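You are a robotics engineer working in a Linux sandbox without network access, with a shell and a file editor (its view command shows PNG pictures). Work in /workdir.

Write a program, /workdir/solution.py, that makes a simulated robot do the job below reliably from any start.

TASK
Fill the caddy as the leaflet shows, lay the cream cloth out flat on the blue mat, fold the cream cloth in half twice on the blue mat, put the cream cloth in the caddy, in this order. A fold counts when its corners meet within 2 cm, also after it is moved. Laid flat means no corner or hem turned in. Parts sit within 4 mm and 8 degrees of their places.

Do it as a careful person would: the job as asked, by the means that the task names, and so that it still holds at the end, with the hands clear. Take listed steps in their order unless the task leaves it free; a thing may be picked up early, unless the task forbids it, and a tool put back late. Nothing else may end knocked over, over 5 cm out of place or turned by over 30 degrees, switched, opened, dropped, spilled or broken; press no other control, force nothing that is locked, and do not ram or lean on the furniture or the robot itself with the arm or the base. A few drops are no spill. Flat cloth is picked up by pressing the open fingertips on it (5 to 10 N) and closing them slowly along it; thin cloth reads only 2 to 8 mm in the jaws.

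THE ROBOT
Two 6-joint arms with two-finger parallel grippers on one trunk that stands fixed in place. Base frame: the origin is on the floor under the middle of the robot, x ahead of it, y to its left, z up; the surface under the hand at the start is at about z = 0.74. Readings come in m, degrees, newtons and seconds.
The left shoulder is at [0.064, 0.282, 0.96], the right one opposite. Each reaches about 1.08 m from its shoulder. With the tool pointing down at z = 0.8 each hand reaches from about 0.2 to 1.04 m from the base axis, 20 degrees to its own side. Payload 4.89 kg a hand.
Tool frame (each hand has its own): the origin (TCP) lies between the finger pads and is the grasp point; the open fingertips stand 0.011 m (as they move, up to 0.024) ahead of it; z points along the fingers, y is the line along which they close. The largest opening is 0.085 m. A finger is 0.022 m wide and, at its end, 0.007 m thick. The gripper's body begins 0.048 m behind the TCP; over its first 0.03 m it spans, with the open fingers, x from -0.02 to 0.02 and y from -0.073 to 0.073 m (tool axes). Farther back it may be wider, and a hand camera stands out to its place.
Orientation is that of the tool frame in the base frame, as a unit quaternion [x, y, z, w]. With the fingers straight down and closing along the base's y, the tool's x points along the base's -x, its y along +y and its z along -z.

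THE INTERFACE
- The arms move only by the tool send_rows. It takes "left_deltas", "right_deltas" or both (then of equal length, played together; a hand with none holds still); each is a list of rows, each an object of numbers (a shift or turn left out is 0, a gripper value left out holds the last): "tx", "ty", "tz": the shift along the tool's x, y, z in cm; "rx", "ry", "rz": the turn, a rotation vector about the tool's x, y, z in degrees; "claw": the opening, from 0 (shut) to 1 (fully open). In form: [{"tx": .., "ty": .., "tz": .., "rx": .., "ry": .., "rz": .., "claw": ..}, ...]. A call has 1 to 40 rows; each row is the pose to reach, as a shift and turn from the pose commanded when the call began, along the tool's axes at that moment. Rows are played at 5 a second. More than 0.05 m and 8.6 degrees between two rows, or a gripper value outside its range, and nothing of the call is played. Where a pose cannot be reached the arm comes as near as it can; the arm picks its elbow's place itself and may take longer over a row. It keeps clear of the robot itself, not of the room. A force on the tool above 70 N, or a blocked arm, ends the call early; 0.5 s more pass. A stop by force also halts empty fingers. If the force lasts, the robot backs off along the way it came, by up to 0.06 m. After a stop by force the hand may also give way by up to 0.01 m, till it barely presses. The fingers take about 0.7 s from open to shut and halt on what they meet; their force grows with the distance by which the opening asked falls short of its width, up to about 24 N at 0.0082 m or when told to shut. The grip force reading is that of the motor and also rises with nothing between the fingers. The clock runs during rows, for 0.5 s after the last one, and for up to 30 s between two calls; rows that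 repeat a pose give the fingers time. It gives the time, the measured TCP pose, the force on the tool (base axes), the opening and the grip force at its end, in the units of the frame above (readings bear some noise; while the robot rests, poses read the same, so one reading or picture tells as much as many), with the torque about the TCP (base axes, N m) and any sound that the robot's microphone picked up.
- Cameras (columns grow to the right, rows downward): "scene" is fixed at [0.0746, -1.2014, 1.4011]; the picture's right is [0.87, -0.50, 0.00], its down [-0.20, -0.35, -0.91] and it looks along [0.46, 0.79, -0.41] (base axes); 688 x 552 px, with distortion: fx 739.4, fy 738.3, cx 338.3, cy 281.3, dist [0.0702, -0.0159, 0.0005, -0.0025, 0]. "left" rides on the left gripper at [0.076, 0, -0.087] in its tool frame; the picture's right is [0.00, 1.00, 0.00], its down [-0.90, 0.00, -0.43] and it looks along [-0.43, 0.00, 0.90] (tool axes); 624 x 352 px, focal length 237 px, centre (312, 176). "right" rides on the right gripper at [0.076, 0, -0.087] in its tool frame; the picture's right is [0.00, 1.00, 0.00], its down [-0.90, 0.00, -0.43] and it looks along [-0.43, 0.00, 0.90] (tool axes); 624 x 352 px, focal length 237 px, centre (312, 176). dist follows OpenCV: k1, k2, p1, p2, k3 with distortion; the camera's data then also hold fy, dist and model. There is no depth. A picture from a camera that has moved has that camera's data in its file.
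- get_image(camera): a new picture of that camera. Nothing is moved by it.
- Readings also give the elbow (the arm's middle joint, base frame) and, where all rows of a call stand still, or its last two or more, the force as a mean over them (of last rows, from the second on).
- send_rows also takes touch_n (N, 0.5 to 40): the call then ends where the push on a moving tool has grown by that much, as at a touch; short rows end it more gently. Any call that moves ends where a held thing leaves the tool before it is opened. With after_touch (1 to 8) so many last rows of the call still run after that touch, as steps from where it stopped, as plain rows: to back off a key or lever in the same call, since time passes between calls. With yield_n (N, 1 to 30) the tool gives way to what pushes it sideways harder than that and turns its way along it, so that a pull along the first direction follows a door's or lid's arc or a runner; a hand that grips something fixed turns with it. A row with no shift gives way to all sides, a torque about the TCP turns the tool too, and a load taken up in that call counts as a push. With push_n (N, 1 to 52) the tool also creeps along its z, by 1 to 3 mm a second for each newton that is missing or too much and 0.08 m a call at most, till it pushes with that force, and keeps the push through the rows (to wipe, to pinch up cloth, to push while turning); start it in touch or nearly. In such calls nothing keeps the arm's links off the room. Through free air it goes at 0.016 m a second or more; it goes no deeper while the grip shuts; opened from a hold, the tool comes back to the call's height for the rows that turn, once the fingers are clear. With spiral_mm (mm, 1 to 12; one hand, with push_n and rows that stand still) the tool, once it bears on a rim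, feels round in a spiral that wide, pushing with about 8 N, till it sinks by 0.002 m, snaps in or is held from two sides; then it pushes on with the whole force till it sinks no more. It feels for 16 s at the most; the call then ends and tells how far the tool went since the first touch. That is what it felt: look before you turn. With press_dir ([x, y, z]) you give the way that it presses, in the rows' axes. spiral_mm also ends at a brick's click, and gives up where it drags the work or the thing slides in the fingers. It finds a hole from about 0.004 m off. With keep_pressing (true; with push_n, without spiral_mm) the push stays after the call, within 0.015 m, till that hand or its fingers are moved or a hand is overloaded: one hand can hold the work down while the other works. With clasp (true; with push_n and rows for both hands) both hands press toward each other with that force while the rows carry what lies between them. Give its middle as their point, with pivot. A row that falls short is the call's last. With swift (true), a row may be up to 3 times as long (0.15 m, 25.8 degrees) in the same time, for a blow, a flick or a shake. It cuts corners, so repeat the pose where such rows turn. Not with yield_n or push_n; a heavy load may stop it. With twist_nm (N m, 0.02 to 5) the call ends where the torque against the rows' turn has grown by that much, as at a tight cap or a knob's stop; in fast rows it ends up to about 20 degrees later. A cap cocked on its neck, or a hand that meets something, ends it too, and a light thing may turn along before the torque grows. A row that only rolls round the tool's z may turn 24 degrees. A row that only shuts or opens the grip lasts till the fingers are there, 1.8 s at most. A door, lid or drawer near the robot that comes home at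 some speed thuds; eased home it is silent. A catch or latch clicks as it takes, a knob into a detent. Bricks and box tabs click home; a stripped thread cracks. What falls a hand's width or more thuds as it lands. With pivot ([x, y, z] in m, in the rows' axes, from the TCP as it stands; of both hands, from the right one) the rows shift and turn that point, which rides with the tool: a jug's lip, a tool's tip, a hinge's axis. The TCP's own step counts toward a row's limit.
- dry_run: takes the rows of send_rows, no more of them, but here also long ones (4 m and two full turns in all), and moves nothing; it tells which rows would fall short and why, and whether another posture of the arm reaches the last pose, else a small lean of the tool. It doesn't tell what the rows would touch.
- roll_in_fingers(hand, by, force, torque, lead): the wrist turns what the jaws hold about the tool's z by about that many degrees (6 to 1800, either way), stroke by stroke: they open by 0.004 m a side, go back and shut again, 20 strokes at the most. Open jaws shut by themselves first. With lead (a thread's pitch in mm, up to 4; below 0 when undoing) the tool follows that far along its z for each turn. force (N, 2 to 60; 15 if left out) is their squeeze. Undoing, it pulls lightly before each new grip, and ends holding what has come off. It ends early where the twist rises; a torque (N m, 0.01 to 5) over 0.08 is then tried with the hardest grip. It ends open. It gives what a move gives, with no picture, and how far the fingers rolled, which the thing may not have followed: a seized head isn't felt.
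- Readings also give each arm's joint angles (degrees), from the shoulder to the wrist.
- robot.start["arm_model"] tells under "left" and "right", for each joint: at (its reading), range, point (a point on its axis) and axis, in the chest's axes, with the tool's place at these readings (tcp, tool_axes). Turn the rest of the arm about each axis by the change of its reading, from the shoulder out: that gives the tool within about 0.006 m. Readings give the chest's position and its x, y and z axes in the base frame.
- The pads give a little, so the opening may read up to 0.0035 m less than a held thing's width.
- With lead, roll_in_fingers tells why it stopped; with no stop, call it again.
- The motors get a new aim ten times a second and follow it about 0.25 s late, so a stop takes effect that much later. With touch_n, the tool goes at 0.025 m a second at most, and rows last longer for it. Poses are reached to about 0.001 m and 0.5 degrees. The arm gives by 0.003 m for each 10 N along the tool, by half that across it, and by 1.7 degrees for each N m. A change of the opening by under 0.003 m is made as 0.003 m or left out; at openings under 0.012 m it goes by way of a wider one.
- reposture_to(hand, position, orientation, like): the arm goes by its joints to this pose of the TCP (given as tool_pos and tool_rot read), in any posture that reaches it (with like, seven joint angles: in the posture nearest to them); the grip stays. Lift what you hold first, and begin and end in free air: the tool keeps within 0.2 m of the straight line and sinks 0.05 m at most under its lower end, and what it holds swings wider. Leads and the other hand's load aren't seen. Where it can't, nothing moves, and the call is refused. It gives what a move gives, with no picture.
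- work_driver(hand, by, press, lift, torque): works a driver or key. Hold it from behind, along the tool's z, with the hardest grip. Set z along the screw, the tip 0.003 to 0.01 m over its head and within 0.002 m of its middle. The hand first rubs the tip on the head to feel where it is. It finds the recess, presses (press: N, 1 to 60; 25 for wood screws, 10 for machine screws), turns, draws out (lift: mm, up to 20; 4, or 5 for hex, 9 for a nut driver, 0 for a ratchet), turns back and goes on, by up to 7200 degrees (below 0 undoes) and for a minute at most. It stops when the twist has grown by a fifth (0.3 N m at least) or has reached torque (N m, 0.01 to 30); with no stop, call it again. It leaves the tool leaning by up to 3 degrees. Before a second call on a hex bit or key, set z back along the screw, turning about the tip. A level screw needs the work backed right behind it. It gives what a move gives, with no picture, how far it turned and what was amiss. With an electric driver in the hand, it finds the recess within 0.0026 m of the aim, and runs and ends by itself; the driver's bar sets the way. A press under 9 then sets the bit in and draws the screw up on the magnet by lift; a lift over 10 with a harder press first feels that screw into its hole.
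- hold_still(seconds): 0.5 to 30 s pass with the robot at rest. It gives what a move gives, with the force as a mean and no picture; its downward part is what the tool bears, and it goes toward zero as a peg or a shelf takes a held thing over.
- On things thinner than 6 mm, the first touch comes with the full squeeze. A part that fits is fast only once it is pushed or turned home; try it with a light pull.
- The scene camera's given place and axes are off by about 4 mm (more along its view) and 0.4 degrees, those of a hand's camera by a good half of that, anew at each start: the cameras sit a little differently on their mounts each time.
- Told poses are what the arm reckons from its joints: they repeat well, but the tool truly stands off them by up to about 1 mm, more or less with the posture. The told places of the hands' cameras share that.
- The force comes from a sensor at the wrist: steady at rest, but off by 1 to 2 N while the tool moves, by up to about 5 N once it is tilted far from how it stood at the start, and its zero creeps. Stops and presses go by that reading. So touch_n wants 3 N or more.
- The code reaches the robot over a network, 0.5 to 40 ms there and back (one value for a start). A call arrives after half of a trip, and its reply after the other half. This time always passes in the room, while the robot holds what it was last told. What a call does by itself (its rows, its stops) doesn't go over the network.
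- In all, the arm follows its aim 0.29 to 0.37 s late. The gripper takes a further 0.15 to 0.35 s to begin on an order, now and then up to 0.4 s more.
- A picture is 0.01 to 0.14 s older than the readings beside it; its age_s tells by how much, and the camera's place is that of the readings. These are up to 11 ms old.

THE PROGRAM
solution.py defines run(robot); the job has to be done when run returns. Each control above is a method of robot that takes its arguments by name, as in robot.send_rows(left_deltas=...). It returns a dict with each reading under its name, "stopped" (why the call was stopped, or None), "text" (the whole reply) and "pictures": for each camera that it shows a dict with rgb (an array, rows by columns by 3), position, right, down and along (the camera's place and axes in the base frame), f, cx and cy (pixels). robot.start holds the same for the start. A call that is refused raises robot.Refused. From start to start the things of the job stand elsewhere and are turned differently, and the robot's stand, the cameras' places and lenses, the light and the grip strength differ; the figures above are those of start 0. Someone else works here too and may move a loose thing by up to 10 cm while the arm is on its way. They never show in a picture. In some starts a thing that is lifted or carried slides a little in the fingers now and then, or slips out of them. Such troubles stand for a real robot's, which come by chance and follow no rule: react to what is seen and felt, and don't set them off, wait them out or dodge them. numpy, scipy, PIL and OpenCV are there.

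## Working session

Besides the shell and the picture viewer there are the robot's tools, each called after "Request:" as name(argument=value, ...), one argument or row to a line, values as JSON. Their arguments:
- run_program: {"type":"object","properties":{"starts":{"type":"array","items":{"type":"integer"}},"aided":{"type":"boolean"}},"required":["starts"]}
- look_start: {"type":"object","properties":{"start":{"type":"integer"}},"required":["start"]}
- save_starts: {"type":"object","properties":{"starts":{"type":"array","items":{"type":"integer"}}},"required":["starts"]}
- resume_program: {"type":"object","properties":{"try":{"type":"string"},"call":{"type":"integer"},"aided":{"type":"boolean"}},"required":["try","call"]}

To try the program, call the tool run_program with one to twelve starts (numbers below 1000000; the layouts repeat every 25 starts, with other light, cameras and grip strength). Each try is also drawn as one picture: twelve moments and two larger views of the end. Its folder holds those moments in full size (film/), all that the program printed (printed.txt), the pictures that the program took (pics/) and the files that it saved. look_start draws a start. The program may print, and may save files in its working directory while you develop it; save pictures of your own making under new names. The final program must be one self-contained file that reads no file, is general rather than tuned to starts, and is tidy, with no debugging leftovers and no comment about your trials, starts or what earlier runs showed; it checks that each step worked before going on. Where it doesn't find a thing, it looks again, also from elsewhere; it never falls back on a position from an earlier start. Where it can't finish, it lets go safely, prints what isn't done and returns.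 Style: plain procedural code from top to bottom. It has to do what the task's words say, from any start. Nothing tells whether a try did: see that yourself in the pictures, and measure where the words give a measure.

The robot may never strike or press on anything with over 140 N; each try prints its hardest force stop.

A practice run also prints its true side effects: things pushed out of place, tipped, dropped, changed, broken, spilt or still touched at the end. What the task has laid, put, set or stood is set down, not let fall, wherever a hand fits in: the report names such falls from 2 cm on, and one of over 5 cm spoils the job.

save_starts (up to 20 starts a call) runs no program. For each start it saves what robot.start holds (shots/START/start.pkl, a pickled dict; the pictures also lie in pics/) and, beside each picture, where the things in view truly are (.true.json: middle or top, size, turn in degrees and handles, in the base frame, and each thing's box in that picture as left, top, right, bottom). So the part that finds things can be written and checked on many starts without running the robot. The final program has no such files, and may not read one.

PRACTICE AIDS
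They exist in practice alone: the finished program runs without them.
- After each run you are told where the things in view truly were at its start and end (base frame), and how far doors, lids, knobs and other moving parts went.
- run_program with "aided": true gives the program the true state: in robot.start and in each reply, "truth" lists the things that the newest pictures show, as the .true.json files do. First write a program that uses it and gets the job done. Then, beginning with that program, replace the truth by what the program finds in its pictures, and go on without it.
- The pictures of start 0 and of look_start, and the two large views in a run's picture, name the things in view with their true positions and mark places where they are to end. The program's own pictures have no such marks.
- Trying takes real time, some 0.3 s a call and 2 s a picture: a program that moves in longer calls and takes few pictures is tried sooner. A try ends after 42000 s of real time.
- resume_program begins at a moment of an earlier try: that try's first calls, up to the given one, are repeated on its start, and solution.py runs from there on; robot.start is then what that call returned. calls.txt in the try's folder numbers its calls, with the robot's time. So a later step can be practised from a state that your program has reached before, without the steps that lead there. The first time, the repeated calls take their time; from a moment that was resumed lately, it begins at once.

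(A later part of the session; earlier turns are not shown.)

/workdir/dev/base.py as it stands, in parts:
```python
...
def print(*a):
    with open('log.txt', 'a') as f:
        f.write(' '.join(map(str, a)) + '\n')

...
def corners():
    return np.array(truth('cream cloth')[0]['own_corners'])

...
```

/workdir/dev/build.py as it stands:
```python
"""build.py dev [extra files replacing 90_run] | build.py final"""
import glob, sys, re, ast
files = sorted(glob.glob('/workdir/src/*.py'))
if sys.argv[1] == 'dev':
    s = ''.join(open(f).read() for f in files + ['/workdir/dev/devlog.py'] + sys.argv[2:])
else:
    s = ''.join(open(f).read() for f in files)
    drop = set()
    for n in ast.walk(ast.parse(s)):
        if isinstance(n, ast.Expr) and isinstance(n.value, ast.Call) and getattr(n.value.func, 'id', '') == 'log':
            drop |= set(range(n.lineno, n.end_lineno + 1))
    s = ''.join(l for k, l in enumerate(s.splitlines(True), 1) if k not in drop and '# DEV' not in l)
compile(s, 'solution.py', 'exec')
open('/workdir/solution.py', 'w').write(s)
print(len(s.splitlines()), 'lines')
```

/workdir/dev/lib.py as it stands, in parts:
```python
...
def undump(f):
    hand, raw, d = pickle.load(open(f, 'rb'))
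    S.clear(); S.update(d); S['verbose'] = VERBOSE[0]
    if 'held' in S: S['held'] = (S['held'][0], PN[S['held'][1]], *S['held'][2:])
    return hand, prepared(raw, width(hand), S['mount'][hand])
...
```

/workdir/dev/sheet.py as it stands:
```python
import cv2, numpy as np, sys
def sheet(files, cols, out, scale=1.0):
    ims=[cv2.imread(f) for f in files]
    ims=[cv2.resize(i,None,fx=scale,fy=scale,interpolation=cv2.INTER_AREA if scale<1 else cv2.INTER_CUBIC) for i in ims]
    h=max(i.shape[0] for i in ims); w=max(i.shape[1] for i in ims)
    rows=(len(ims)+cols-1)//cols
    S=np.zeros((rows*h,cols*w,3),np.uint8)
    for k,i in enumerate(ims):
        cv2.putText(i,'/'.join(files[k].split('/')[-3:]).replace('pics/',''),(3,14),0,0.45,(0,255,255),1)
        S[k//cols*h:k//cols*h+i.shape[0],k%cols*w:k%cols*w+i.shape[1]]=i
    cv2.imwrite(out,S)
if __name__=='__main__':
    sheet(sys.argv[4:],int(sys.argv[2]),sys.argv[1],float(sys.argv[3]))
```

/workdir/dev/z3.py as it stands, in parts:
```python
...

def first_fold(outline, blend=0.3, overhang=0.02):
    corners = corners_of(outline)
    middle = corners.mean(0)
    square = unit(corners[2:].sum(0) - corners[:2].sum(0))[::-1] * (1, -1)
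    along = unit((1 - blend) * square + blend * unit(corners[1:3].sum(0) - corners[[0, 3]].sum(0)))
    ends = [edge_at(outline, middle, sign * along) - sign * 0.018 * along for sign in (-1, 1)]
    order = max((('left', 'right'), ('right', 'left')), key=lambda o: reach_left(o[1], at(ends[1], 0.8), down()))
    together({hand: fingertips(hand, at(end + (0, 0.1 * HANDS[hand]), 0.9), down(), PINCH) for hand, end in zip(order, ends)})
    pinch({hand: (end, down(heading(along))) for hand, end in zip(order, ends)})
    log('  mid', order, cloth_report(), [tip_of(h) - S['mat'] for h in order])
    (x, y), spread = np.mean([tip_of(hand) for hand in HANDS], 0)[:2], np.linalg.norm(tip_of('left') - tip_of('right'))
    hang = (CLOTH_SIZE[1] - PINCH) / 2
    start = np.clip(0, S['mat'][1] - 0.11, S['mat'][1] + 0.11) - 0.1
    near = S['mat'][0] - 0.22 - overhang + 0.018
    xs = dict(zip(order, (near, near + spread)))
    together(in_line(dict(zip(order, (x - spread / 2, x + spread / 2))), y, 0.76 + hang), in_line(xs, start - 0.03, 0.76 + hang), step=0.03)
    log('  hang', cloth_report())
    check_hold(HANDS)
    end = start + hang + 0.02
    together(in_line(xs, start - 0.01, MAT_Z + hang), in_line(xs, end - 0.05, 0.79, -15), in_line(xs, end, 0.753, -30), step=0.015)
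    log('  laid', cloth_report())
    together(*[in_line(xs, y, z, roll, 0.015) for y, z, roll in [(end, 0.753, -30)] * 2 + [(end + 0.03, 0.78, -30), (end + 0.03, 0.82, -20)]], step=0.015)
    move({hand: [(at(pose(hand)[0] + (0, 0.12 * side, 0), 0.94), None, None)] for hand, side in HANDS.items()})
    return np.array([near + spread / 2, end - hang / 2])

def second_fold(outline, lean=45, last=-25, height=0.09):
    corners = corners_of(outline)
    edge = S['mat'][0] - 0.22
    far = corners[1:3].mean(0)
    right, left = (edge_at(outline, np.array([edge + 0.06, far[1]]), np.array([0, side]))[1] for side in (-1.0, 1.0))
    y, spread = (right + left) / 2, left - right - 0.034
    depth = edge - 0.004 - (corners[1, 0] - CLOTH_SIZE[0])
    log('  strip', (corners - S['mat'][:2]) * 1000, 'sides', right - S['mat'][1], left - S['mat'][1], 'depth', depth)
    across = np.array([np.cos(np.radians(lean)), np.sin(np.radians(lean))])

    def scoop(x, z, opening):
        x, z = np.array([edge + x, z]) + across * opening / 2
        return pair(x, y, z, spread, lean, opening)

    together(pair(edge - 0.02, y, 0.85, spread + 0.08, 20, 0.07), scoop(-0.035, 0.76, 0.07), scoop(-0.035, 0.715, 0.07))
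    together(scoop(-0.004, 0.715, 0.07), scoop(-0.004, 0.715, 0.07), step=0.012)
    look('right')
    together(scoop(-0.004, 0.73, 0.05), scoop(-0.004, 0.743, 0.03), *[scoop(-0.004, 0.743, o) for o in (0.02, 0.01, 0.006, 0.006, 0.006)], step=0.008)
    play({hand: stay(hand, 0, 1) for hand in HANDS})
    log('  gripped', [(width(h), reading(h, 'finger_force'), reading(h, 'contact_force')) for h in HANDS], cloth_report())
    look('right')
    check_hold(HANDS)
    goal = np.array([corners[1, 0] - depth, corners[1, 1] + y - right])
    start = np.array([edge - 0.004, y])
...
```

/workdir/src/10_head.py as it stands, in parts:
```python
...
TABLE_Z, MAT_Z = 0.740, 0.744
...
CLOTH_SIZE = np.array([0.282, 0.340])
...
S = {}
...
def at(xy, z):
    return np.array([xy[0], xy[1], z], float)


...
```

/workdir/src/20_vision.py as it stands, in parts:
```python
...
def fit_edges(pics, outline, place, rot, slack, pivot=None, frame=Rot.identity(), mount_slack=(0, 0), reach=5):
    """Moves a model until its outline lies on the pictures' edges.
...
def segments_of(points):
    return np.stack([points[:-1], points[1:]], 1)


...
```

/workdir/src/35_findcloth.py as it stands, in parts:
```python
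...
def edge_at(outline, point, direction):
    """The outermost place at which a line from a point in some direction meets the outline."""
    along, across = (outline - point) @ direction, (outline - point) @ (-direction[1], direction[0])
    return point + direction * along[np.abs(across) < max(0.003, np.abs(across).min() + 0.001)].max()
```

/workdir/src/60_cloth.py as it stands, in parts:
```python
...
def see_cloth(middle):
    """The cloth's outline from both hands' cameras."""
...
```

Request:
run_program(
  starts=[22],
  aided=true,
)

```text
start 22: the program ran to its end; ended at 24 s after 13 calls; force stops 0; side effects: none; picture: runs/051_start22/film.png
truly, at the start (base frame, m): blue starch bottle middle [0.719, 0.116, 0.803], turned -119.0 degrees; yellow stain stick middle [0.725, 0.19, 0.786], turned -103.0 degrees; round clothes brush middle [0.732, 0.266, 0.793], turned 7.0 degrees; green lint roll middle [0.911, 0.003, 0.79], turned 108.0 degrees; orange stopper middle [0.818, 0.143, 0.752], turned -146.0 degrees; cream cloth middle [0.53, 0.192, 0.74], its own corners [[0.394, 0.366, 0.717], [0.391, 0.026, 0.73], [0.669, 0.022, 0.745], [0.664, 0.364, 0.741]], 100% lying open; blue mat top [0.625, -0.155, 0.744], turned -90.0 degrees; caddy top [0.573, -0.525, 0.744], turned -90.0 degrees; caddy middle [0.61, -0.525, 0.772], turned -90.0 degrees
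truly, at the end (base frame, m): blue starch bottle middle [0.719, 0.116, 0.803], turned -119.0 degrees; yellow stain stick middle [0.725, 0.19, 0.786], turned -103.0 degrees; round clothes brush middle [0.732, 0.266, 0.793], turned 7.0 degrees; green lint roll middle [0.911, 0.003, 0.79], turned 108.0 degrees; orange stopper middle [0.818, 0.143, 0.752], turned -146.0 degrees; cream cloth middle [0.529, 0.191, 0.74], its own corners [[0.395, 0.366, 0.717], [0.391, 0.027, 0.724], [0.666, 0.021, 0.745], [0.664, 0.362, 0.741]], 100% lying open; blue mat top [0.625, -0.155, 0.744], turned -90.0 degrees; caddy top [0.573, -0.525, 0.744], turned -90.0 degrees
```

```bash
cd /workdir; cut -c1-600 runs/051_start22/log.txt
```

```text
   6.0 ok 16 35 [ 39.8  46.2   0.  139.7 223.2  97.7 -57.9] [ 25.6  51.4   0.  150.8 240.4  89.2 -69. ]
   7.5 short left [-0.0066 -0.0002  0.0383] left_joint angles: [44.9, 47.0, 0.0, 141.1, 233.2, 106.9, -58.7] left hand out of reach, approached as far as the arm can: row 4 (row 4: the arm would meet the robot's body; short by 0.015 m and 0.0 degrees) right_joint angles: [30.1, 52.8, 0.0, 153.1, 252.7, 95.9, -69.1] right hand out of reach, approached as far as the arm can: row 4 (row 4: the arm would meet the robot's body; short by 0.018 m and 0.0 degrees) left joints allow a turn about the tool's z of: [110.0, -230.0] right joints allow a turn about the tool's z of: [240.0, -100.0]
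   7.5 fail 16 45 the left hand fell short of its goal
   8.5 short left [-0.0009 -0.0163 -0.0336] left_joint angles: [40.3, 32.3, 0.0, 148.3, 226.6, 103.5, -62.1] right_joint angles: [24.1, 40.2, 0.0, 159.6, 246.8, 91.4, -73.2] right hand out of reach, approached as far as the arm can: row 2 (row 2: the arm would meet the robot's body; short by 0.016 m and 0.0 degrees) left joints allow a turn about the tool's z of: [110.0, -230.0] right joints allow a turn about the tool's z of: [240.0, -100.0]
  13.6 ok 8 35 [ 44.7  43.3   0.  136.6 211.7 107.6 -53. ] [ 32.6  46.3   0.  148.1 228.6 101.  -63.3]
  15.1 short left [ 0.0004 -0.0002  0.0252] left_joint angles: [48.4, 46.1, 0.0, 137.1, 222.2, 115.2, -54.1] right_joint angles: [36.9, 49.9, 0.0, 148.8, 241.0, 108.0, -63.6] right hand out of reach, approached as far as the arm can: row 4 (row 4: the arm would meet the robot's body; short by 0.004 m and 0.0 degrees) left joints allow a turn about the tool's z of: [120.0, -230.0] right joints allow a turn about the tool's z of: [230.0, -110.0]
  15.1 fail 8 45 the left hand fell short of its goal
  20.8 short left [-0.0303  0.0004  0.0851] left_joint angles: [36.9, 31.7, 0.0, 148.5, 222.3, 88.6, -60.6] right_joint angles: [17.8, 27.3, 0.0, 159.8, 224.1, 75.3, -74.2] right hand out of reach, approached as far as the arm can: row 5 (row 5: the arm would meet the robot's body; short by 0.008 m and 4.0 degrees) left joints allow a turn about the tool's z of: [110.0, -230.0] right joints allow a turn about the tool's z of: [250.0, -100.0]
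  20.8 fail 25 35 the left hand fell short of its goal
  21.6 short left [-0.0002 -0.0338 -0.0672] left_joint angles: [34.2, 22.6, 0.0, 151.1, 215.8, 86.7, -62.6] right_joint angles: [17.6, 27.0, 0.0, 160.0, 223.9, 75.1, -74.4] right hand out of reach, approached as far as the arm can: row 1 (row 1: the arm would meet the robot's body; short by 0.036 m and 0.0 degrees) left joints allow a turn about the tool's z of: [110.0, -230.0] right joints allow a turn about the tool's z of: [250.0, -100.0]
  23.2 short left [-0.0521  0.0282  0.0014] left_joint angles: [28.6, 14.4, 0.0, 150.9, 202.8, 79.9, -64.3] right_joint angles: [17.6, 27.0, 0.0, 160.0, 223.9, 75.1, -74.4] right hand out of reach, approached as far as the arm can: row 1 (row 1: the arm would meet the robot's body; short by 0.025 m and 6.0 degrees) left joints allow a turn about the tool's z of: [110.0, -240.0] right joints allow a turn about the tool's z of: [250.0, -100.0]
  23.2 fail 35 35 the left hand fell short of its goal
  24.1 short left [-0.0003 -0.0329 -0.0671] left_joint angles: [25.3, 3.9, 0.0, 152.0, 192.9, 77.9, -67.0] right_joint angles: [17.5, 27.0, 0.0, 160.0, 223.9, 75.1, -74.4] right hand out of reach, approached as far as the arm can: row 1 (row 1: the arm would meet the robot's body; short by 0.037 m and 0.0 degrees) left joints allow a turn about the tool's z of: [100.0, -240.0] right joints allow a turn about the tool's z of: [250.0, -100.0]
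```

```bash
cd /workdir
python3 - <<'E'
s=open('/workdir/dev/z3.py').read()
s=s.replace("toe=16","toe=6").replace("lean=45","lean=42").replace("overhang=0.02","overhang=0.015")
s=s.replace("scoop(-0.035, 0.76, 0.07), scoop(-0.035, 0.715, 0.07)","scoop(-0.03, 0.76, 0.07), scoop(-0.03, 0.712, 0.07)").replace("scoop(-0.004, 0.715, 0.07), scoop(-0.004, 0.715, 0.07)","scoop(-0.004, 0.712, 0.07), scoop(-0.004, 0.712, 0.07)")
s=s.replace("right, left = (edge_at(outline, np.array([edge + 0.06, far[1]]), np.array([0, side]))[1] for side in (-1.0, 1.0))","right, left = corners[0, 1], edge_at(outline, np.array([edge + 0.06, far[1]]), np.array([0, 1.0]))[1]")
s=s.replace("(corners[1, 0] - CLOTH_SIZE[0])","(corners[1, 0] - CLOTH_SIZE[0] - 0.004)")
open('/workdir/dev/z3.py','w').write(s)
E
python3 dev/build.py dev dev/z3.py
```

```text
1488 lines
```

Request:
resume_program(
  try="045_start22",
  call=35,
  aided=true,
)

```text
start 22: the program ran to its end; ended at 128 s after 31 calls; force stops 0; side effects: none; picture: runs/052_start22/film.png
truly, at the start (base frame, m): blue starch bottle middle [0.719, 0.116, 0.803], turned -119.0 degrees; yellow stain stick middle [0.725, 0.19, 0.786], turned -103.0 degrees; round clothes brush middle [0.732, 0.266, 0.793], turned 7.0 degrees; green lint roll middle [0.911, 0.003, 0.79], turned 108.0 degrees; orange stopper middle [0.818, 0.143, 0.752], turned -146.0 degrees; cream cloth middle [0.53, 0.192, 0.74], its own corners [[0.394, 0.366, 0.717], [0.391, 0.026, 0.73], [0.669, 0.022, 0.745], [0.664, 0.364, 0.741]], 100% lying open; blue mat top [0.625, -0.155, 0.744], turned -90.0 degrees; caddy top [0.573, -0.525, 0.744], turned -90.0 degrees; caddy middle [0.61, -0.525, 0.772], turned -90.0 degrees
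truly, at the end (base frame, m): blue starch bottle middle [0.719, 0.116, 0.803], turned -119.0 degrees; yellow stain stick middle [0.725, 0.19, 0.786], turned -103.0 degrees; round clothes brush middle [0.732, 0.266, 0.793], turned 7.0 degrees; green lint roll middle [0.911, 0.003, 0.79], turned 108.0 degrees; orange stopper middle [0.818, 0.143, 0.752], turned -146.0 degrees; cream cloth middle [0.599, -0.048, 0.748], its own corners [[0.671, -0.128, 0.758], [0.677, -0.125, 0.745], [0.656, -0.134, 0.745], [0.645, -0.13, 0.745]], 27% lying open; blue mat top [0.625, -0.155, 0.744], turned -90.0 degrees; caddy top [0.573, -0.525, 0.744], turned -90.0 degrees; leaflet middle [0.933, -0.306, 0.873], turned -102.0 degrees; caddy middle [0.61, -0.525, 0.772], turned -90.0 degrees
```

```bash
cd /workdir; cut -c1-330 runs/052_start22/log.txt
```

```text
  70.8   cloth 0.09402 true [[-154, -149, 1], [126, -162, 1], [126, 178, 1], [-150, 192, 1]] open 1.0 top 0.75 sides 280 340 276 341 seen-true [[0, 1], [1, 0], [1, 0], [0, 0]]
  80.8   7mm [(0.0072, array(0.1)), (0.0048, array(3.7))]
  86.5   pinched [(0.0019, array(21.1)), (0.0048, array(3.5))]
  88.4   eased [(0.0019, array(20.8), np.float64(6.1)), (0.0048, array(3.2), np.float64(5.8))]
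  88.4   mid ('left', 'right') true [[-154, -136, 1], [127, -148, 1], [127, 164, 1], [-152, 176, 1]] open 0.94 top 0.762 sides 281 312 279 312 [array([-0.1272,  0.0165,  0.0009]), array([0.1206, 0.0116, 0.0016])]
  91.0   hang true [[-238, -27, 10], [42, -20, 9], [29, -20, 9], [-247, -18, 6]] open 0.08 top 0.922 sides 280 13 276 13
  95.5   laid true [[-237, 28, -11], [42, 26, 1], [30, 28, 1], [-242, 28, -23]] open 0.52 top 0.763 sides 279 12 273 13
 106.0   cloth 0.04302 true [[-236, 28, -13], [42, 25, 1], [30, 28, 1], [-232, 27, -30]] open 0.52 top 0.761 sides 278 12 264 17 seen-true [[21, -1], [0, 2], [23, 149], [17, 168]]
 106.0   strip [[-215.    27. ]
 [  42.    27. ]
 [  52.5  176.5]
 [-215.   195. ]] sides 0.027 0.193 depth 0.02
 114.7   gripped [(0.0019, array(29.), array([ 0.9, -1.1,  0.6])), (0.0024, array(29.2), array([ 0.5, -0.2,  4.5]))] true [[-236, 30, 20], [31, 22, 1], [20, 25, 1], [-225, 28, 6]] open 0.5 top 0.764 sides 268 11 245 18
 117.8   half true [[-103, 31, 113], [31, 22, 1], [20, 25, 1], [-102, 28, 97]] open 0.32 top 0.858 sides 175 11 155 16
 120.5   nearly at [24, 26, 23] [[1, 4, 29], [7, -5, -22], [-4, -1, -22], [-5, 2, 15]] top 0.796 SPREAD 52
 121.9   placed -25 at [27, 26, 12] [[5, 4, 17], [4, -5, -9], [-7, -1, -12], [-3, 2, 4]] top 0.773 SPREAD 32
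 127.8   cloth 0.02403 at [37, 26, 4] [[15, 4, -3], [-6, -5, -3], [-17, -1, -3], [9, 1, 10]] top 0.766 SPREAD 32
```

```bash
cd /workdir; ls runs/052_start22/pics/*.png; cd runs/052_start22/pics; python3 /workdir/dev/sheet.py /workdir/view/a.png 2 1.0 $(ls *.png | tail -8 | grep -v scene | tail -6)
```

```text
runs/052_start22/pics/048_left.png
runs/052_start22/pics/049_right.png
runs/052_start22/pics/066_left.png
runs/052_start22/pics/067_right.png
runs/052_start22/pics/071_right.png
runs/052_start22/pics/074_right.png
runs/052_start22/pics/077_scene.png
runs/052_start22/pics/079_right.png
runs/052_start22/pics/084_left.png
runs/052_start22/pics/085_right.png
```

View /workdir/view/a.png

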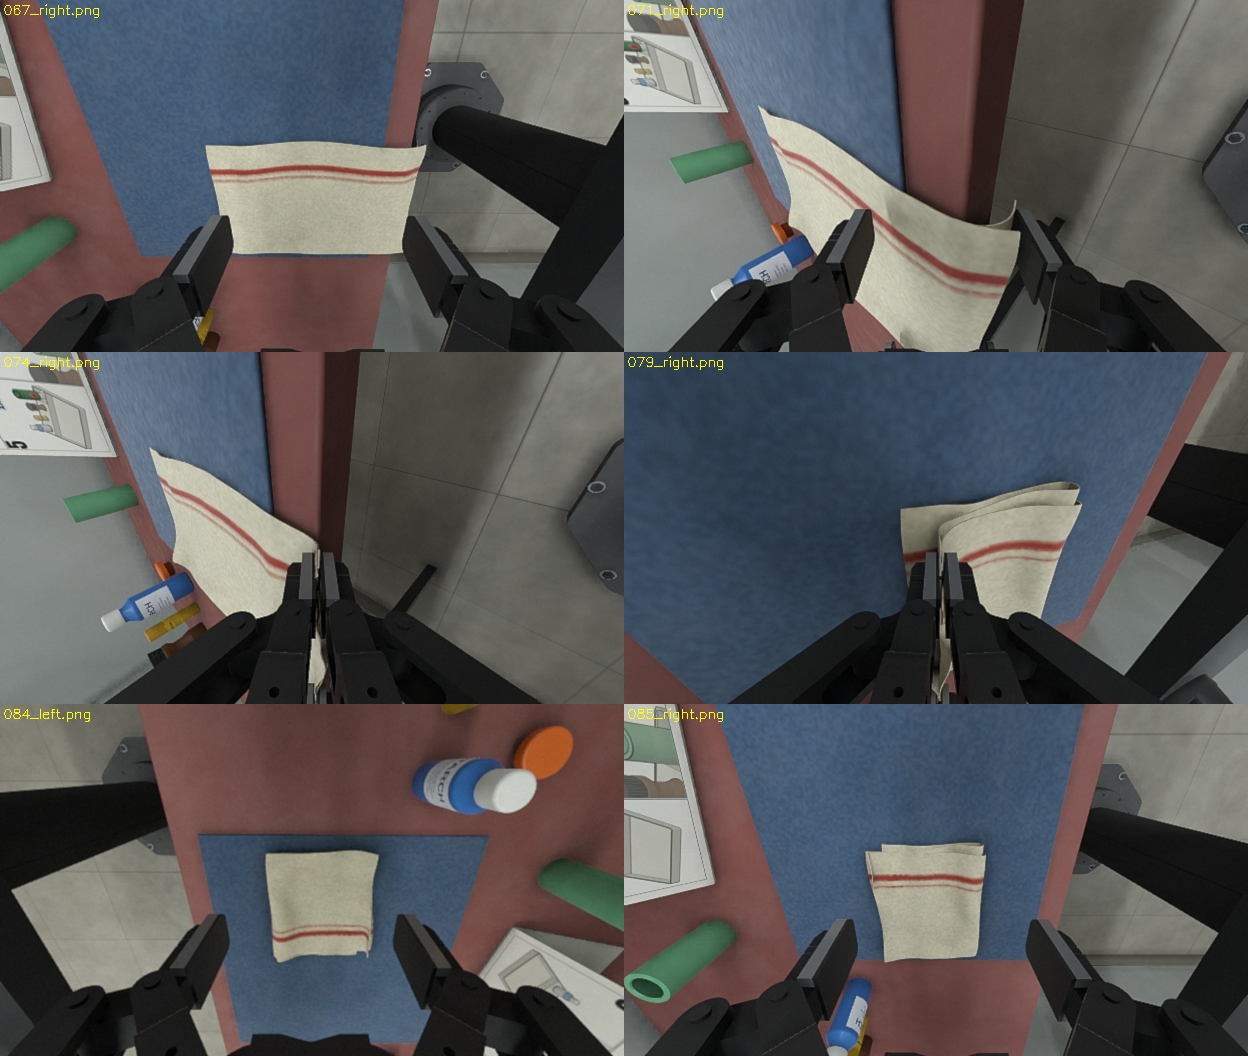

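```bash
cd /workdir
cat > dev/t24.py <<'E'
exec(open('/workdir/dev/lib.py').read())
def table_edge(pic, place, rot):
    return segments_of(np.outer(np.linspace(-0.2, 0.2, 60), (0, 1, 0)))
for d in sorted(glob.glob('/workdir/runs/045_start*')):
    fs = sorted(glob.glob(d + '/d0*see_cloth.pkl'))[2:4]
    pics = [undump(f)[1] for f in fs]
    out = []
    for ps in ([pics[0]], [pics[1]], pics):
        p, r, _, share = fit_edges(ps, table_edge, at(S['mat'] - (0.215, 0, 0), TABLE_Z), Rot.identity(), (0.01, 0, 0, 0, 0, 0), reach=10)
        out.append((round((p[0] - S['mat'][0]) * 1000, 1), round(share, 2)))
    print(d[-8:], S['mat'], out)
E
python3 dev/t24.py; cat src/50_parts.py
```

```text
_start18 [ 0.775 -0.105  0.744] [(np.float64(-214.6), 0.91), (np.float64(-214.1), 0.89), (np.float64(-214.4), 0.9)]
_start20 [0.725 0.045 0.744] [(np.float64(-215.1), 0.89), (np.float64(-215.2), 0.78), (np.float64(-215.1), 0.89)]
_start22 [ 0.625 -0.155  0.744] [(np.float64(-214.1), 0.69), (np.float64(-214.4), 0.74), (np.float64(-214.3), 0.87)]
_start29 [ 0.675 -0.055  0.744] [(np.float64(-214.6), 1.0), (np.float64(-214.7), 0.78), (np.float64(-214.7), 0.89)]
5_start3 [ 0.725 -0.055  0.744] [(np.float64(-215.0), 0.0), (np.float64(-215.0), 0.0), (np.float64(-215.0), 0.0)]
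_start34 [ 0.725 -0.155  0.744] [(np.float64(-214.5), 0.86), (np.float64(-214.8), 0.8), (np.float64(-214.6), 0.9)]
5_start4 [ 0.675 -0.055  0.744] [(np.float64(-214.0), 0.86), (np.float64(-214.3), 0.89), (np.float64(-214.2), 0.96)]
_start43 [ 0.775 -0.105  0.744] [(np.float64(-214.3), 0.89), (np.float64(-214.2), 0.69), (np.float64(-214.2), 0.83)]
_start45 [0.725 0.045 0.744] [(np.float64(-214.8), 0.94), (np.float64(-213.8), 0.83), (np.float64(-214.3), 0.86)]
_start47 [ 0.625 -0.155  0.744] [(np.float64(-214.7), 0.89), (np.float64(-214.5), 0.94), (np.float64(-214.6), 0.9)]
_start68 [ 0.775 -0.105  0.744] [(np.float64(-214.9), 0.83), (np.float64(-214.7), 0.83), (np.float64(-214.8), 0.93)]
5_start9 [ 0.725 -0.155  0.744] [(np.float64(-215.3), 0.92), (np.float64(-215.3), 0.83), (np.float64(-215.2), 0.83)]


# ---------------------------------------------------------------- the survey

def first_found(what, find, hand, views):
    """Looks from one view after the other till find sees the thing."""
    for place, rot in views:
        found = find(look_from(hand, np.array(place), rot))
        if found is not None:
            return found
    raise Trouble(f'the {what} was not found')


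def locate_caddy():
    x, y = S['mat'][:2] + (0, -0.35)
    S['caddy'] = first_found('caddy', lambda pic: find_caddy(pic, (x, y), 0.17, np.arange(-30, 31, 3)), 'right',
                             [((x + 0.04, y + dy, 1.04), down(0, lean)) for dy, lean in ((0, -20), (0.1, -20), (-0.05, -5))])


def calibrate(hand, outline, place, rot, slack, views):
    """Finds how a camera sits on its mount from views of a known thing. Gives that thing's pose, or None."""
    views = [(within_reach(hand, place + rot.apply(shift), axes), axes, FULL_OPEN) for shift, axes in views]
    send(hand, *views[0])
    pics = []
    for view in views:
        move({hand: [view] * 2})
        pics.append(look(hand))
    place, rot, mount, share = fit_edges(pics, outline, place, rot, slack, mount_slack=(0.003, 0.3), reach=9)
    log('calibrated', hand, mount[:3] * 1000, np.degrees(mount[3:]), share, place)
    if share > 0.6:
        S['mount'][hand] = mount
        return place, rot


def locate_mat():
    S['mat'] = first_found('mat', find_mat, 'right', [((x, y, 1.06), down(0, -20))
                                                      for x, y in ((0.72, -0.15), (0.65, -0.25), (0.78, -0.05))])


def locate_cloth():
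    x, y = S['mat'][:2]
    S['cloth'] = first_found('cloth', cloth_outline, 'left',
                             [((x + dx, y + dy, 1.02), down(0, -20)) for dx, dy in ((-0.02, 0.33), (0, 0.1), (0.1, 0.4))])


def note_parts(pic, parts, fallen=False):
    for part in parts:
        found = find_part(pic, part, fallen=fallen) if part.name not in S['parts'] else None
        if found is not None:
            S['parts'][part.name] = found
            log('  saw', part.name, found[0], found[1].apply(UP))


def table_views():
    """Views that between them show the whole table from several sides."""
    views = [('left', 0.06, 0.36, 0, 0), ('left', 0.10, 0.27, 0, 15), ('left', 0.08, 0.44, -20, 15),
             ('left', 0.02, 0.42, 0, -20), ('right', 0.04, 0, 0, -10), ('right', 0.04, -0.35, 0, -10),
             ('left', 0.12, 0.25, 45, 10), ('left', 0.12, 0.48, -45, 10), ('right', 0.06, -0.5, 0, 15),
             ('right', 0.06, 0, 0, 20)]
    return [(hand, at(S['mat'][:2] + (x, y), 1.04), down(yaw, lean)) for hand, x, y, yaw, lean in views]


def survey():
    """Finds the mat, the caddy, the leaflet and the parts."""
    move({hand: [(at(pose(hand)[0], 1.06), None, FULL_OPEN), (np.array([0.65, 0.27 * side, 1.06]), down(), FULL_OPEN)]
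          for hand, side in HANDS.items()})
    locate_mat()
    for _ in range(3):
        locate_caddy()
        caddy = calibrate('right', caddy_outline, *S['caddy'], (0.005, 0.005, 0, 0, 0, 2),
                          [((0.06, 0, 0.22), down(0, -15)), ((0.11, -0.02, 0.15), down(-60)), ((0.13, 0, 0.14), down()),
                           ((0.11, 0.03, 0.15), down(90)), ((0.11, 0.02, 0.15), down(135))])
        if caddy:
            S['caddy'] = caddy
            break
    else:
        raise Trouble('the camera could not be set true on the caddy')
    locate_mat()
    x, y = S['mat'][:2]
    S['leaflet'] = first_found('leaflet', find_leaflet, 'right',
                               [((x + 0.03, y + dy, 1.02), down(0, 15)) for dy in (-0.05, 0.08, -0.15)])
    log('mat', S['mat'], 'leaflet', S['leaflet'][0], heading(S['leaflet'][1].apply((1, 0, 0))))
    calibrate('left', mat_outline, S['mat'], Rot.identity(), (0.0007, 0.0007, 0, 0, 0, 0),
              [((0, 0.05, 0.24), down(0, -20)), ((0, 0.02, 0.19), down(-90, -10)), ((0, 0.02, 0.19), down(-45, 5))])
    locate_cloth()
    for hand, place, rot in table_views()[:4]:
        if len(S['parts']) < len(PARTS):
            note_parts(look_from(hand, place, rot), PARTS)


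# ---------------------------------------------------------------- filling the caddy

def search(part):
    """Looks for a part from view after view, whether it stands or lies."""
    views = table_views()
    views.sort(key=lambda view: np.linalg.norm(view[1][:2] - S['lost_at'][:2]) if 'lost_at' in S else 0)
    for hand, place, rot in views:
        note_parts(look_from(hand, place, rot), [part], fallen=True)
        if part.name in S['parts']:
            return True
    return False


def gap_for(part):
    return 2 * part.radius + 0.024


def plan_grip(part, place, rot):
    """The hand and the pose with which to take a part: within reach, clear of the rest, as upright as can be."""
    axis = rot.apply(UP)
    points = hand_points(gap_for(part))
    if axis[2] > 0.7:
        grips = [(place + axis * part.grip, down(yaw, lean), abs(lean) * 2e-4 + abs(yaw - 45) * 1e-5)
                 for yaw in range(-120, 121, 15) for lean in (0, 15, 30, 40, -15, -30)]
    else:
        raise Trouble(f'the {part.name} does not stand')
    plans = []
    for hand in HANDS:
        for tcp, axes, cost in grips:
            reach = min(reach_left(hand, tcp + UP * rise, axes) for rise in (0, 0.145))
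            room = clearance(tcp + axes.apply(points) + UP * np.array([0, 0.05, 0.1])[:, None, None], part)
            direct = hand == 'right' and axes.apply(UP)[2] < -0.999 and tcp[1] < S['mat'][1] + MAT_HALF[1]
            if reach > 0 and (direct or hand == 'left' or tcp[1] < S['mat'][1]):
                plans.append((2 * min(reach, 0.015) + min(room, 0.02) - cost + 0.01 * direct, room, hand, tcp, axes, direct))
    if not plans:
        raise Trouble(f'the {part.name} is out of reach')
    best = max(plans, key=lambda plan: plan[0])
    log('  grip', best[2], best[3], 'z', best[4].apply(UP), 'yaw', heading(-best[4].apply((1, 0, 0))), 'room', best[1])
    return best[2:]


def pick_up(part):
    """Takes hold of a part after a close look at it. Gives the hand, and whether it can go straight to the caddy."""
    for _ in range(5):
        place, rot = S['parts'].pop(part.name)
        S['lost_at'] = place
        hand, tcp, axes, direct = plan_grip(part, place, rot)
        top = max(p[2] for p in (place, place + rot.apply(UP * part.height))) + 0.05
        send(hand, at(tcp, max(top, tcp[2] + 0.06)), axes, gap_for(part))
        found = find_part(look(hand), part, near=place, fallen=True)
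        if found is None:
            raise Trouble(f'the {part.name} is no longer there')
        shift = middle_of(part, *found) - middle_of(part, place, rot)
        log('  close', found[0], 'shift', shift, 'axis', found[1].apply(UP), truth_of(part, *found))
        if np.linalg.norm(shift) < 0.012 and found[1].apply(UP) @ rot.apply(UP) > 0.98:
            break
        S['parts'][part.name] = found
    else:
        raise Trouble(f'the {part.name} is seen at a new place each time')
    tcp = tcp + shift
    move({hand: [(at(tcp, pose(hand)[0][2] - 0.02), axes, None)]})
    if move({hand: [(tcp, axes, None)]}, step=0.02, touch_n=8):
        raise Trouble(f'the fingers met something on the way to the {part.name}')
    play({hand: stay(hand, ROLL_GRIP * (part is ROLL), 4)})
    log('  width', width(hand), reading(hand, 'finger_force'))
    if not holds_part(hand) or width(hand) > 2 * part.radius + 0.004:
        raise Trouble(f'the {part.name} is not in the fingers')
    place, rot = found
    place = place - axes.apply((0, 1, 0)) * axes.inv().apply(middle_of(part, place, rot) - pose(hand)[0])[1]
    hold(hand, part, place, rot)
    return hand, direct


def holds_part(hand):
    return width(hand) > 0.012 and reading(hand, 'finger_force') > 1.5


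def hold(hand, part, place, rot):
    """Notes how the part sits in the hand."""
    tcp, axes = pose(hand)
    S['held'] = hand, part, axes.inv().apply(place - tcp), axes.inv() * rot


def held_pose():
    hand, _, place, rot = S['held']
    tcp, axes = pose(hand)
    return tcp + axes.apply(place), axes * rot


def look_at_held():
    """Corrects how the part sits in the hand from a new picture; gives that picture with the part blanked."""
    hand, part = S['held'][:2]
    pic = look(hand)
    found = find_held(pic, part, pose(hand), *held_pose())
    if not holds_part(hand):
        raise Trouble(f'the {part.name} is no longer in the fingers')
    if found is None: log('  NOT SEEN in hand')  # DEV
    found = found or held_pose()
    log('  held', (found[0] - held_pose()[0]) * 1000, found[1].apply(UP), truth_of(part, *found))
    hold(hand, part, *found)
    return without(pic, part, *found)


def upright_at(foot, yaw=None):
    """The waypoint at which the held part stands upright with its foot at a place."""
    hand, _, place, rot = S['held']
    axes = Rot.align_vectors([UP], [held_pose()[1].apply(UP)])[0] * pose(hand)[1]
    if yaw is not None:
        axes = turn('z', yaw + 90 - heading(axes.apply((0, 1, 0)))) * axes
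    return foot - axes.apply(place), axes, None


def carry(foot, yaw):
    """Carries the held part, upright, to just over a place; it goes only as high as it has to."""
    hand, part = S['held'][:2]
    start, front = held_pose()[0], S['mat'][0] + 0.16
    for rise in np.arange(0.02, 0.15, 0.025):
        z = max(start[2] + rise, foot[2])
        feet = [at(start, z), at((min(start[0], front), start[1]), z), at(foot, z)]
        way = [upright_at(feet[0]), upright_at(feet[1]), upright_at(feet[2], yaw), upright_at(foot, yaw)]
        points = [np.linspace(a + circle((0, 0, 0), part.radius, 8), b + circle((0, 0, 0), part.radius, 8), 30)
                  for a, b in zip(feet, feet[1:])]
        points += [np.linspace(*[tcp + axes.apply(hand_points(2 * part.radius)) for tcp, axes, _ in leg], 30)
                   for leg in zip(way, way[1:3])]
        if min(clearance(p[2:], part) for p in points) > 0.012:
            break
    log('  carry', rise)
    move({hand: way}, step=0.03)


def let_go(rise=0.0):
    hand, part = S['held'][:2]
    S['parts'][part.name] = held_pose()
    del S['held']
    tcp, axes = pose(hand)
    move({hand: stay(hand, gap_for(part)) + [(at(tcp, max(tcp[2] + 0.06, 0.9)), axes, None)]}, step=0.025)


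def stand_on_mat():
    """Stands the held part on the middle of the mat, where both hands reach it."""
    hand, part = S['held'][:2]
    foot = S['mat'] + (0, 0.02, 0)
    now = heading(pose(hand)[1].apply((0, 1, 0))) - 90
    yaws = sorted(range(-120, 121, 15), key=lambda yaw: abs((yaw - now + 180) % 360 - 180))
    yaw = max(yaws, key=lambda yaw: min(reach_left(hand, *upright_at(foot + UP * 0.1, yaw)[:2]), 0.01))
    other = 'left' if hand == 'right' else 'right'
    move({other: way_to(other, at((0.6, foot[1] + 0.38 * HANDS[other]), 0.98), down(), FULL_OPEN)})
    carry(foot + UP * 0.02, yaw)
    look_at_held()
    move({hand: [upright_at(foot + UP * 0.008)]})
    if not move({hand: [upright_at(foot - UP * 0.015)]}, step=0.003, touch_n=3):
        raise Trouble(f'the {part.name} did not meet the mat')
    log('  set', held_pose()[0] - foot)
    let_go()
    S['parts'][part.name] = at(S['parts'][part.name][0], MAT_Z), Rot.identity()


def aim_at_seat(part):
    """Looks at the held part and at its seat; gives the place of the seat, or None if the caddy has been moved."""
    pic = look_at_held()
    for seated in PARTS[:min(S['filled'], 3)]:
        pic = without(pic, seated, seat_of(seated), Rot.identity())
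    place, rot, _, share = fit_edges([pic], caddy_outline, *S['caddy'], (0.002, 0.002, 0, 0, 0, 0.5), reach=7)
    log('  caddy', (place - S['caddy'][0]) * 1000, share, truth_of(None, place, rot))
    if share < 0.55:
        return None
    S['caddy'] = place, rot
    if part is STOPPER:
        place, rot, _, share = fit_edges([pic], part_outline(ROLL), seat_of(ROLL), Rot.identity(),
                                         (0.003, 0.003, 0, 0, 0, 0), reach=9)
        log('  roll', (place - seat_of(ROLL)) * 1000, share, truth_of(ROLL, place, rot))
        return at(place, seat_of(part)[2]) if share > 0.4 else None
    return seat_of(part)


def push_home(seat):
    """Pushes on the held part, giving way sideways, for as long as it sinks toward its seat."""
    for _ in range(8):
        before = pose('right')[0][2]
        play({'right': stay('right', None, 6)}, push_n=10, yield_n=1.5)
        log('  push', held_pose()[0] - seat, reading('right', 'contact_force'), reading('right', 'torque'))
        if before - pose('right')[0][2] < 0.001 or held_pose()[0][2] < seat[2]:
            break
    move({'right': [(pose('right')[0] + UP * 0.0003 * reading('right', 'contact_force')[2], None, None)]})


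def insert():
    """Puts the part in the right hand into its seat, aiming from over the caddy's plain floor."""
    part = S['held'][1]
    mouth = TABLE_Z + part.mouth
    beside = S['caddy'][1].apply((-0.075, -0.2 * part.seat[1], 0))
    carry(at(seat_of(part) + beside, mouth + 0.015), 90)
    for miss in [np.zeros(3)] * 2 + list(circle((0, 0, 0), 0.001, 4)[:4]):
        move({'right': [upright_at(at(seat_of(part) + beside, mouth + 0.015))]}, step=0.02)
        seat = aim_at_seat(part)
        if seat is None:
            stand_on_mat()
            locate_caddy()
            raise Trouble('the caddy has been moved')
        move({'right': [upright_at(at(seat + miss, mouth + rise)) for rise in (0.015, 0.008)]}, step=0.02)
        touched = move({'right': [upright_at(seat + miss - UP * 0.012)]}, step=0.004, touch_n=6)
        above = held_pose()[0][2] - seat[2]
        log('  down', touched, above, reading('right', 'contact_force'), reading('right', 'torque'))
        if touched and above > 0.003:
            push_home(seat)
        if touched and held_pose()[0][2] - seat[2] < 0.003:
            let_go()
            return
        move({'right': [(pose('right')[0] + UP * (mouth + 0.012 - held_pose()[0][2]), None, None)]}, step=0.01)
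    stand_on_mat()
    raise Trouble(f'the {part.name} does not go in')


def free_hands():
    """Sets down what is held where it is, opens the hands and lifts them."""
    for hand in HANDS:
        tcp, axes = pose(hand)
        if S.get('held', [None])[0] == hand:
            S['lost_at'] = tcp
            if holds_part(hand):
                move({hand: [(at(tcp, TABLE_Z + 0.02), axes, None)]}, step=0.004, touch_n=4)
            del S['held']
        if tcp[2] < 0.92:
            opening = min(width(hand) + 0.024, FULL_OPEN)
            move({hand: stay(hand, opening) + [(at(tcp, 0.93), axes, opening)]}, step=0.025)


def put_in_caddy(part):
    for _ in range(12):
        try:
            if part.name not in S['parts'] and not search(part):
                raise Trouble(f'the {part.name} was not found')
            hand, direct = pick_up(part)
            if not direct:
                stand_on_mat()
                continue
            insert()
            move({'right': [(pose('right')[0] + (0, -0.02, 0.02), None, FULL_OPEN)]})
            if is_seated(look('right'), part):
                S['parts'][part.name] = seat_of(part), Rot.identity()
                log('  in', truth_of(part, seat_of(part), Rot.identity()))
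                return
            del S['parts'][part.name]
        except Trouble as trouble:
            log('TROUBLE', trouble, [pose(h)[0] for h in HANDS])
            free_hands()
            S['robot'].get_image(camera='scene')  # DEV
            if any(t in str(trouble) for t in ('not found', 'not stand', 'not go in', 'caddy has')): raise  # DEV
    raise Trouble(f'the {part.name} could not be put in')


def fill_caddy():
    for part in PARTS:
        log('PART', part.name)
        put_in_caddy(part)
        S['filled'] += 1
```

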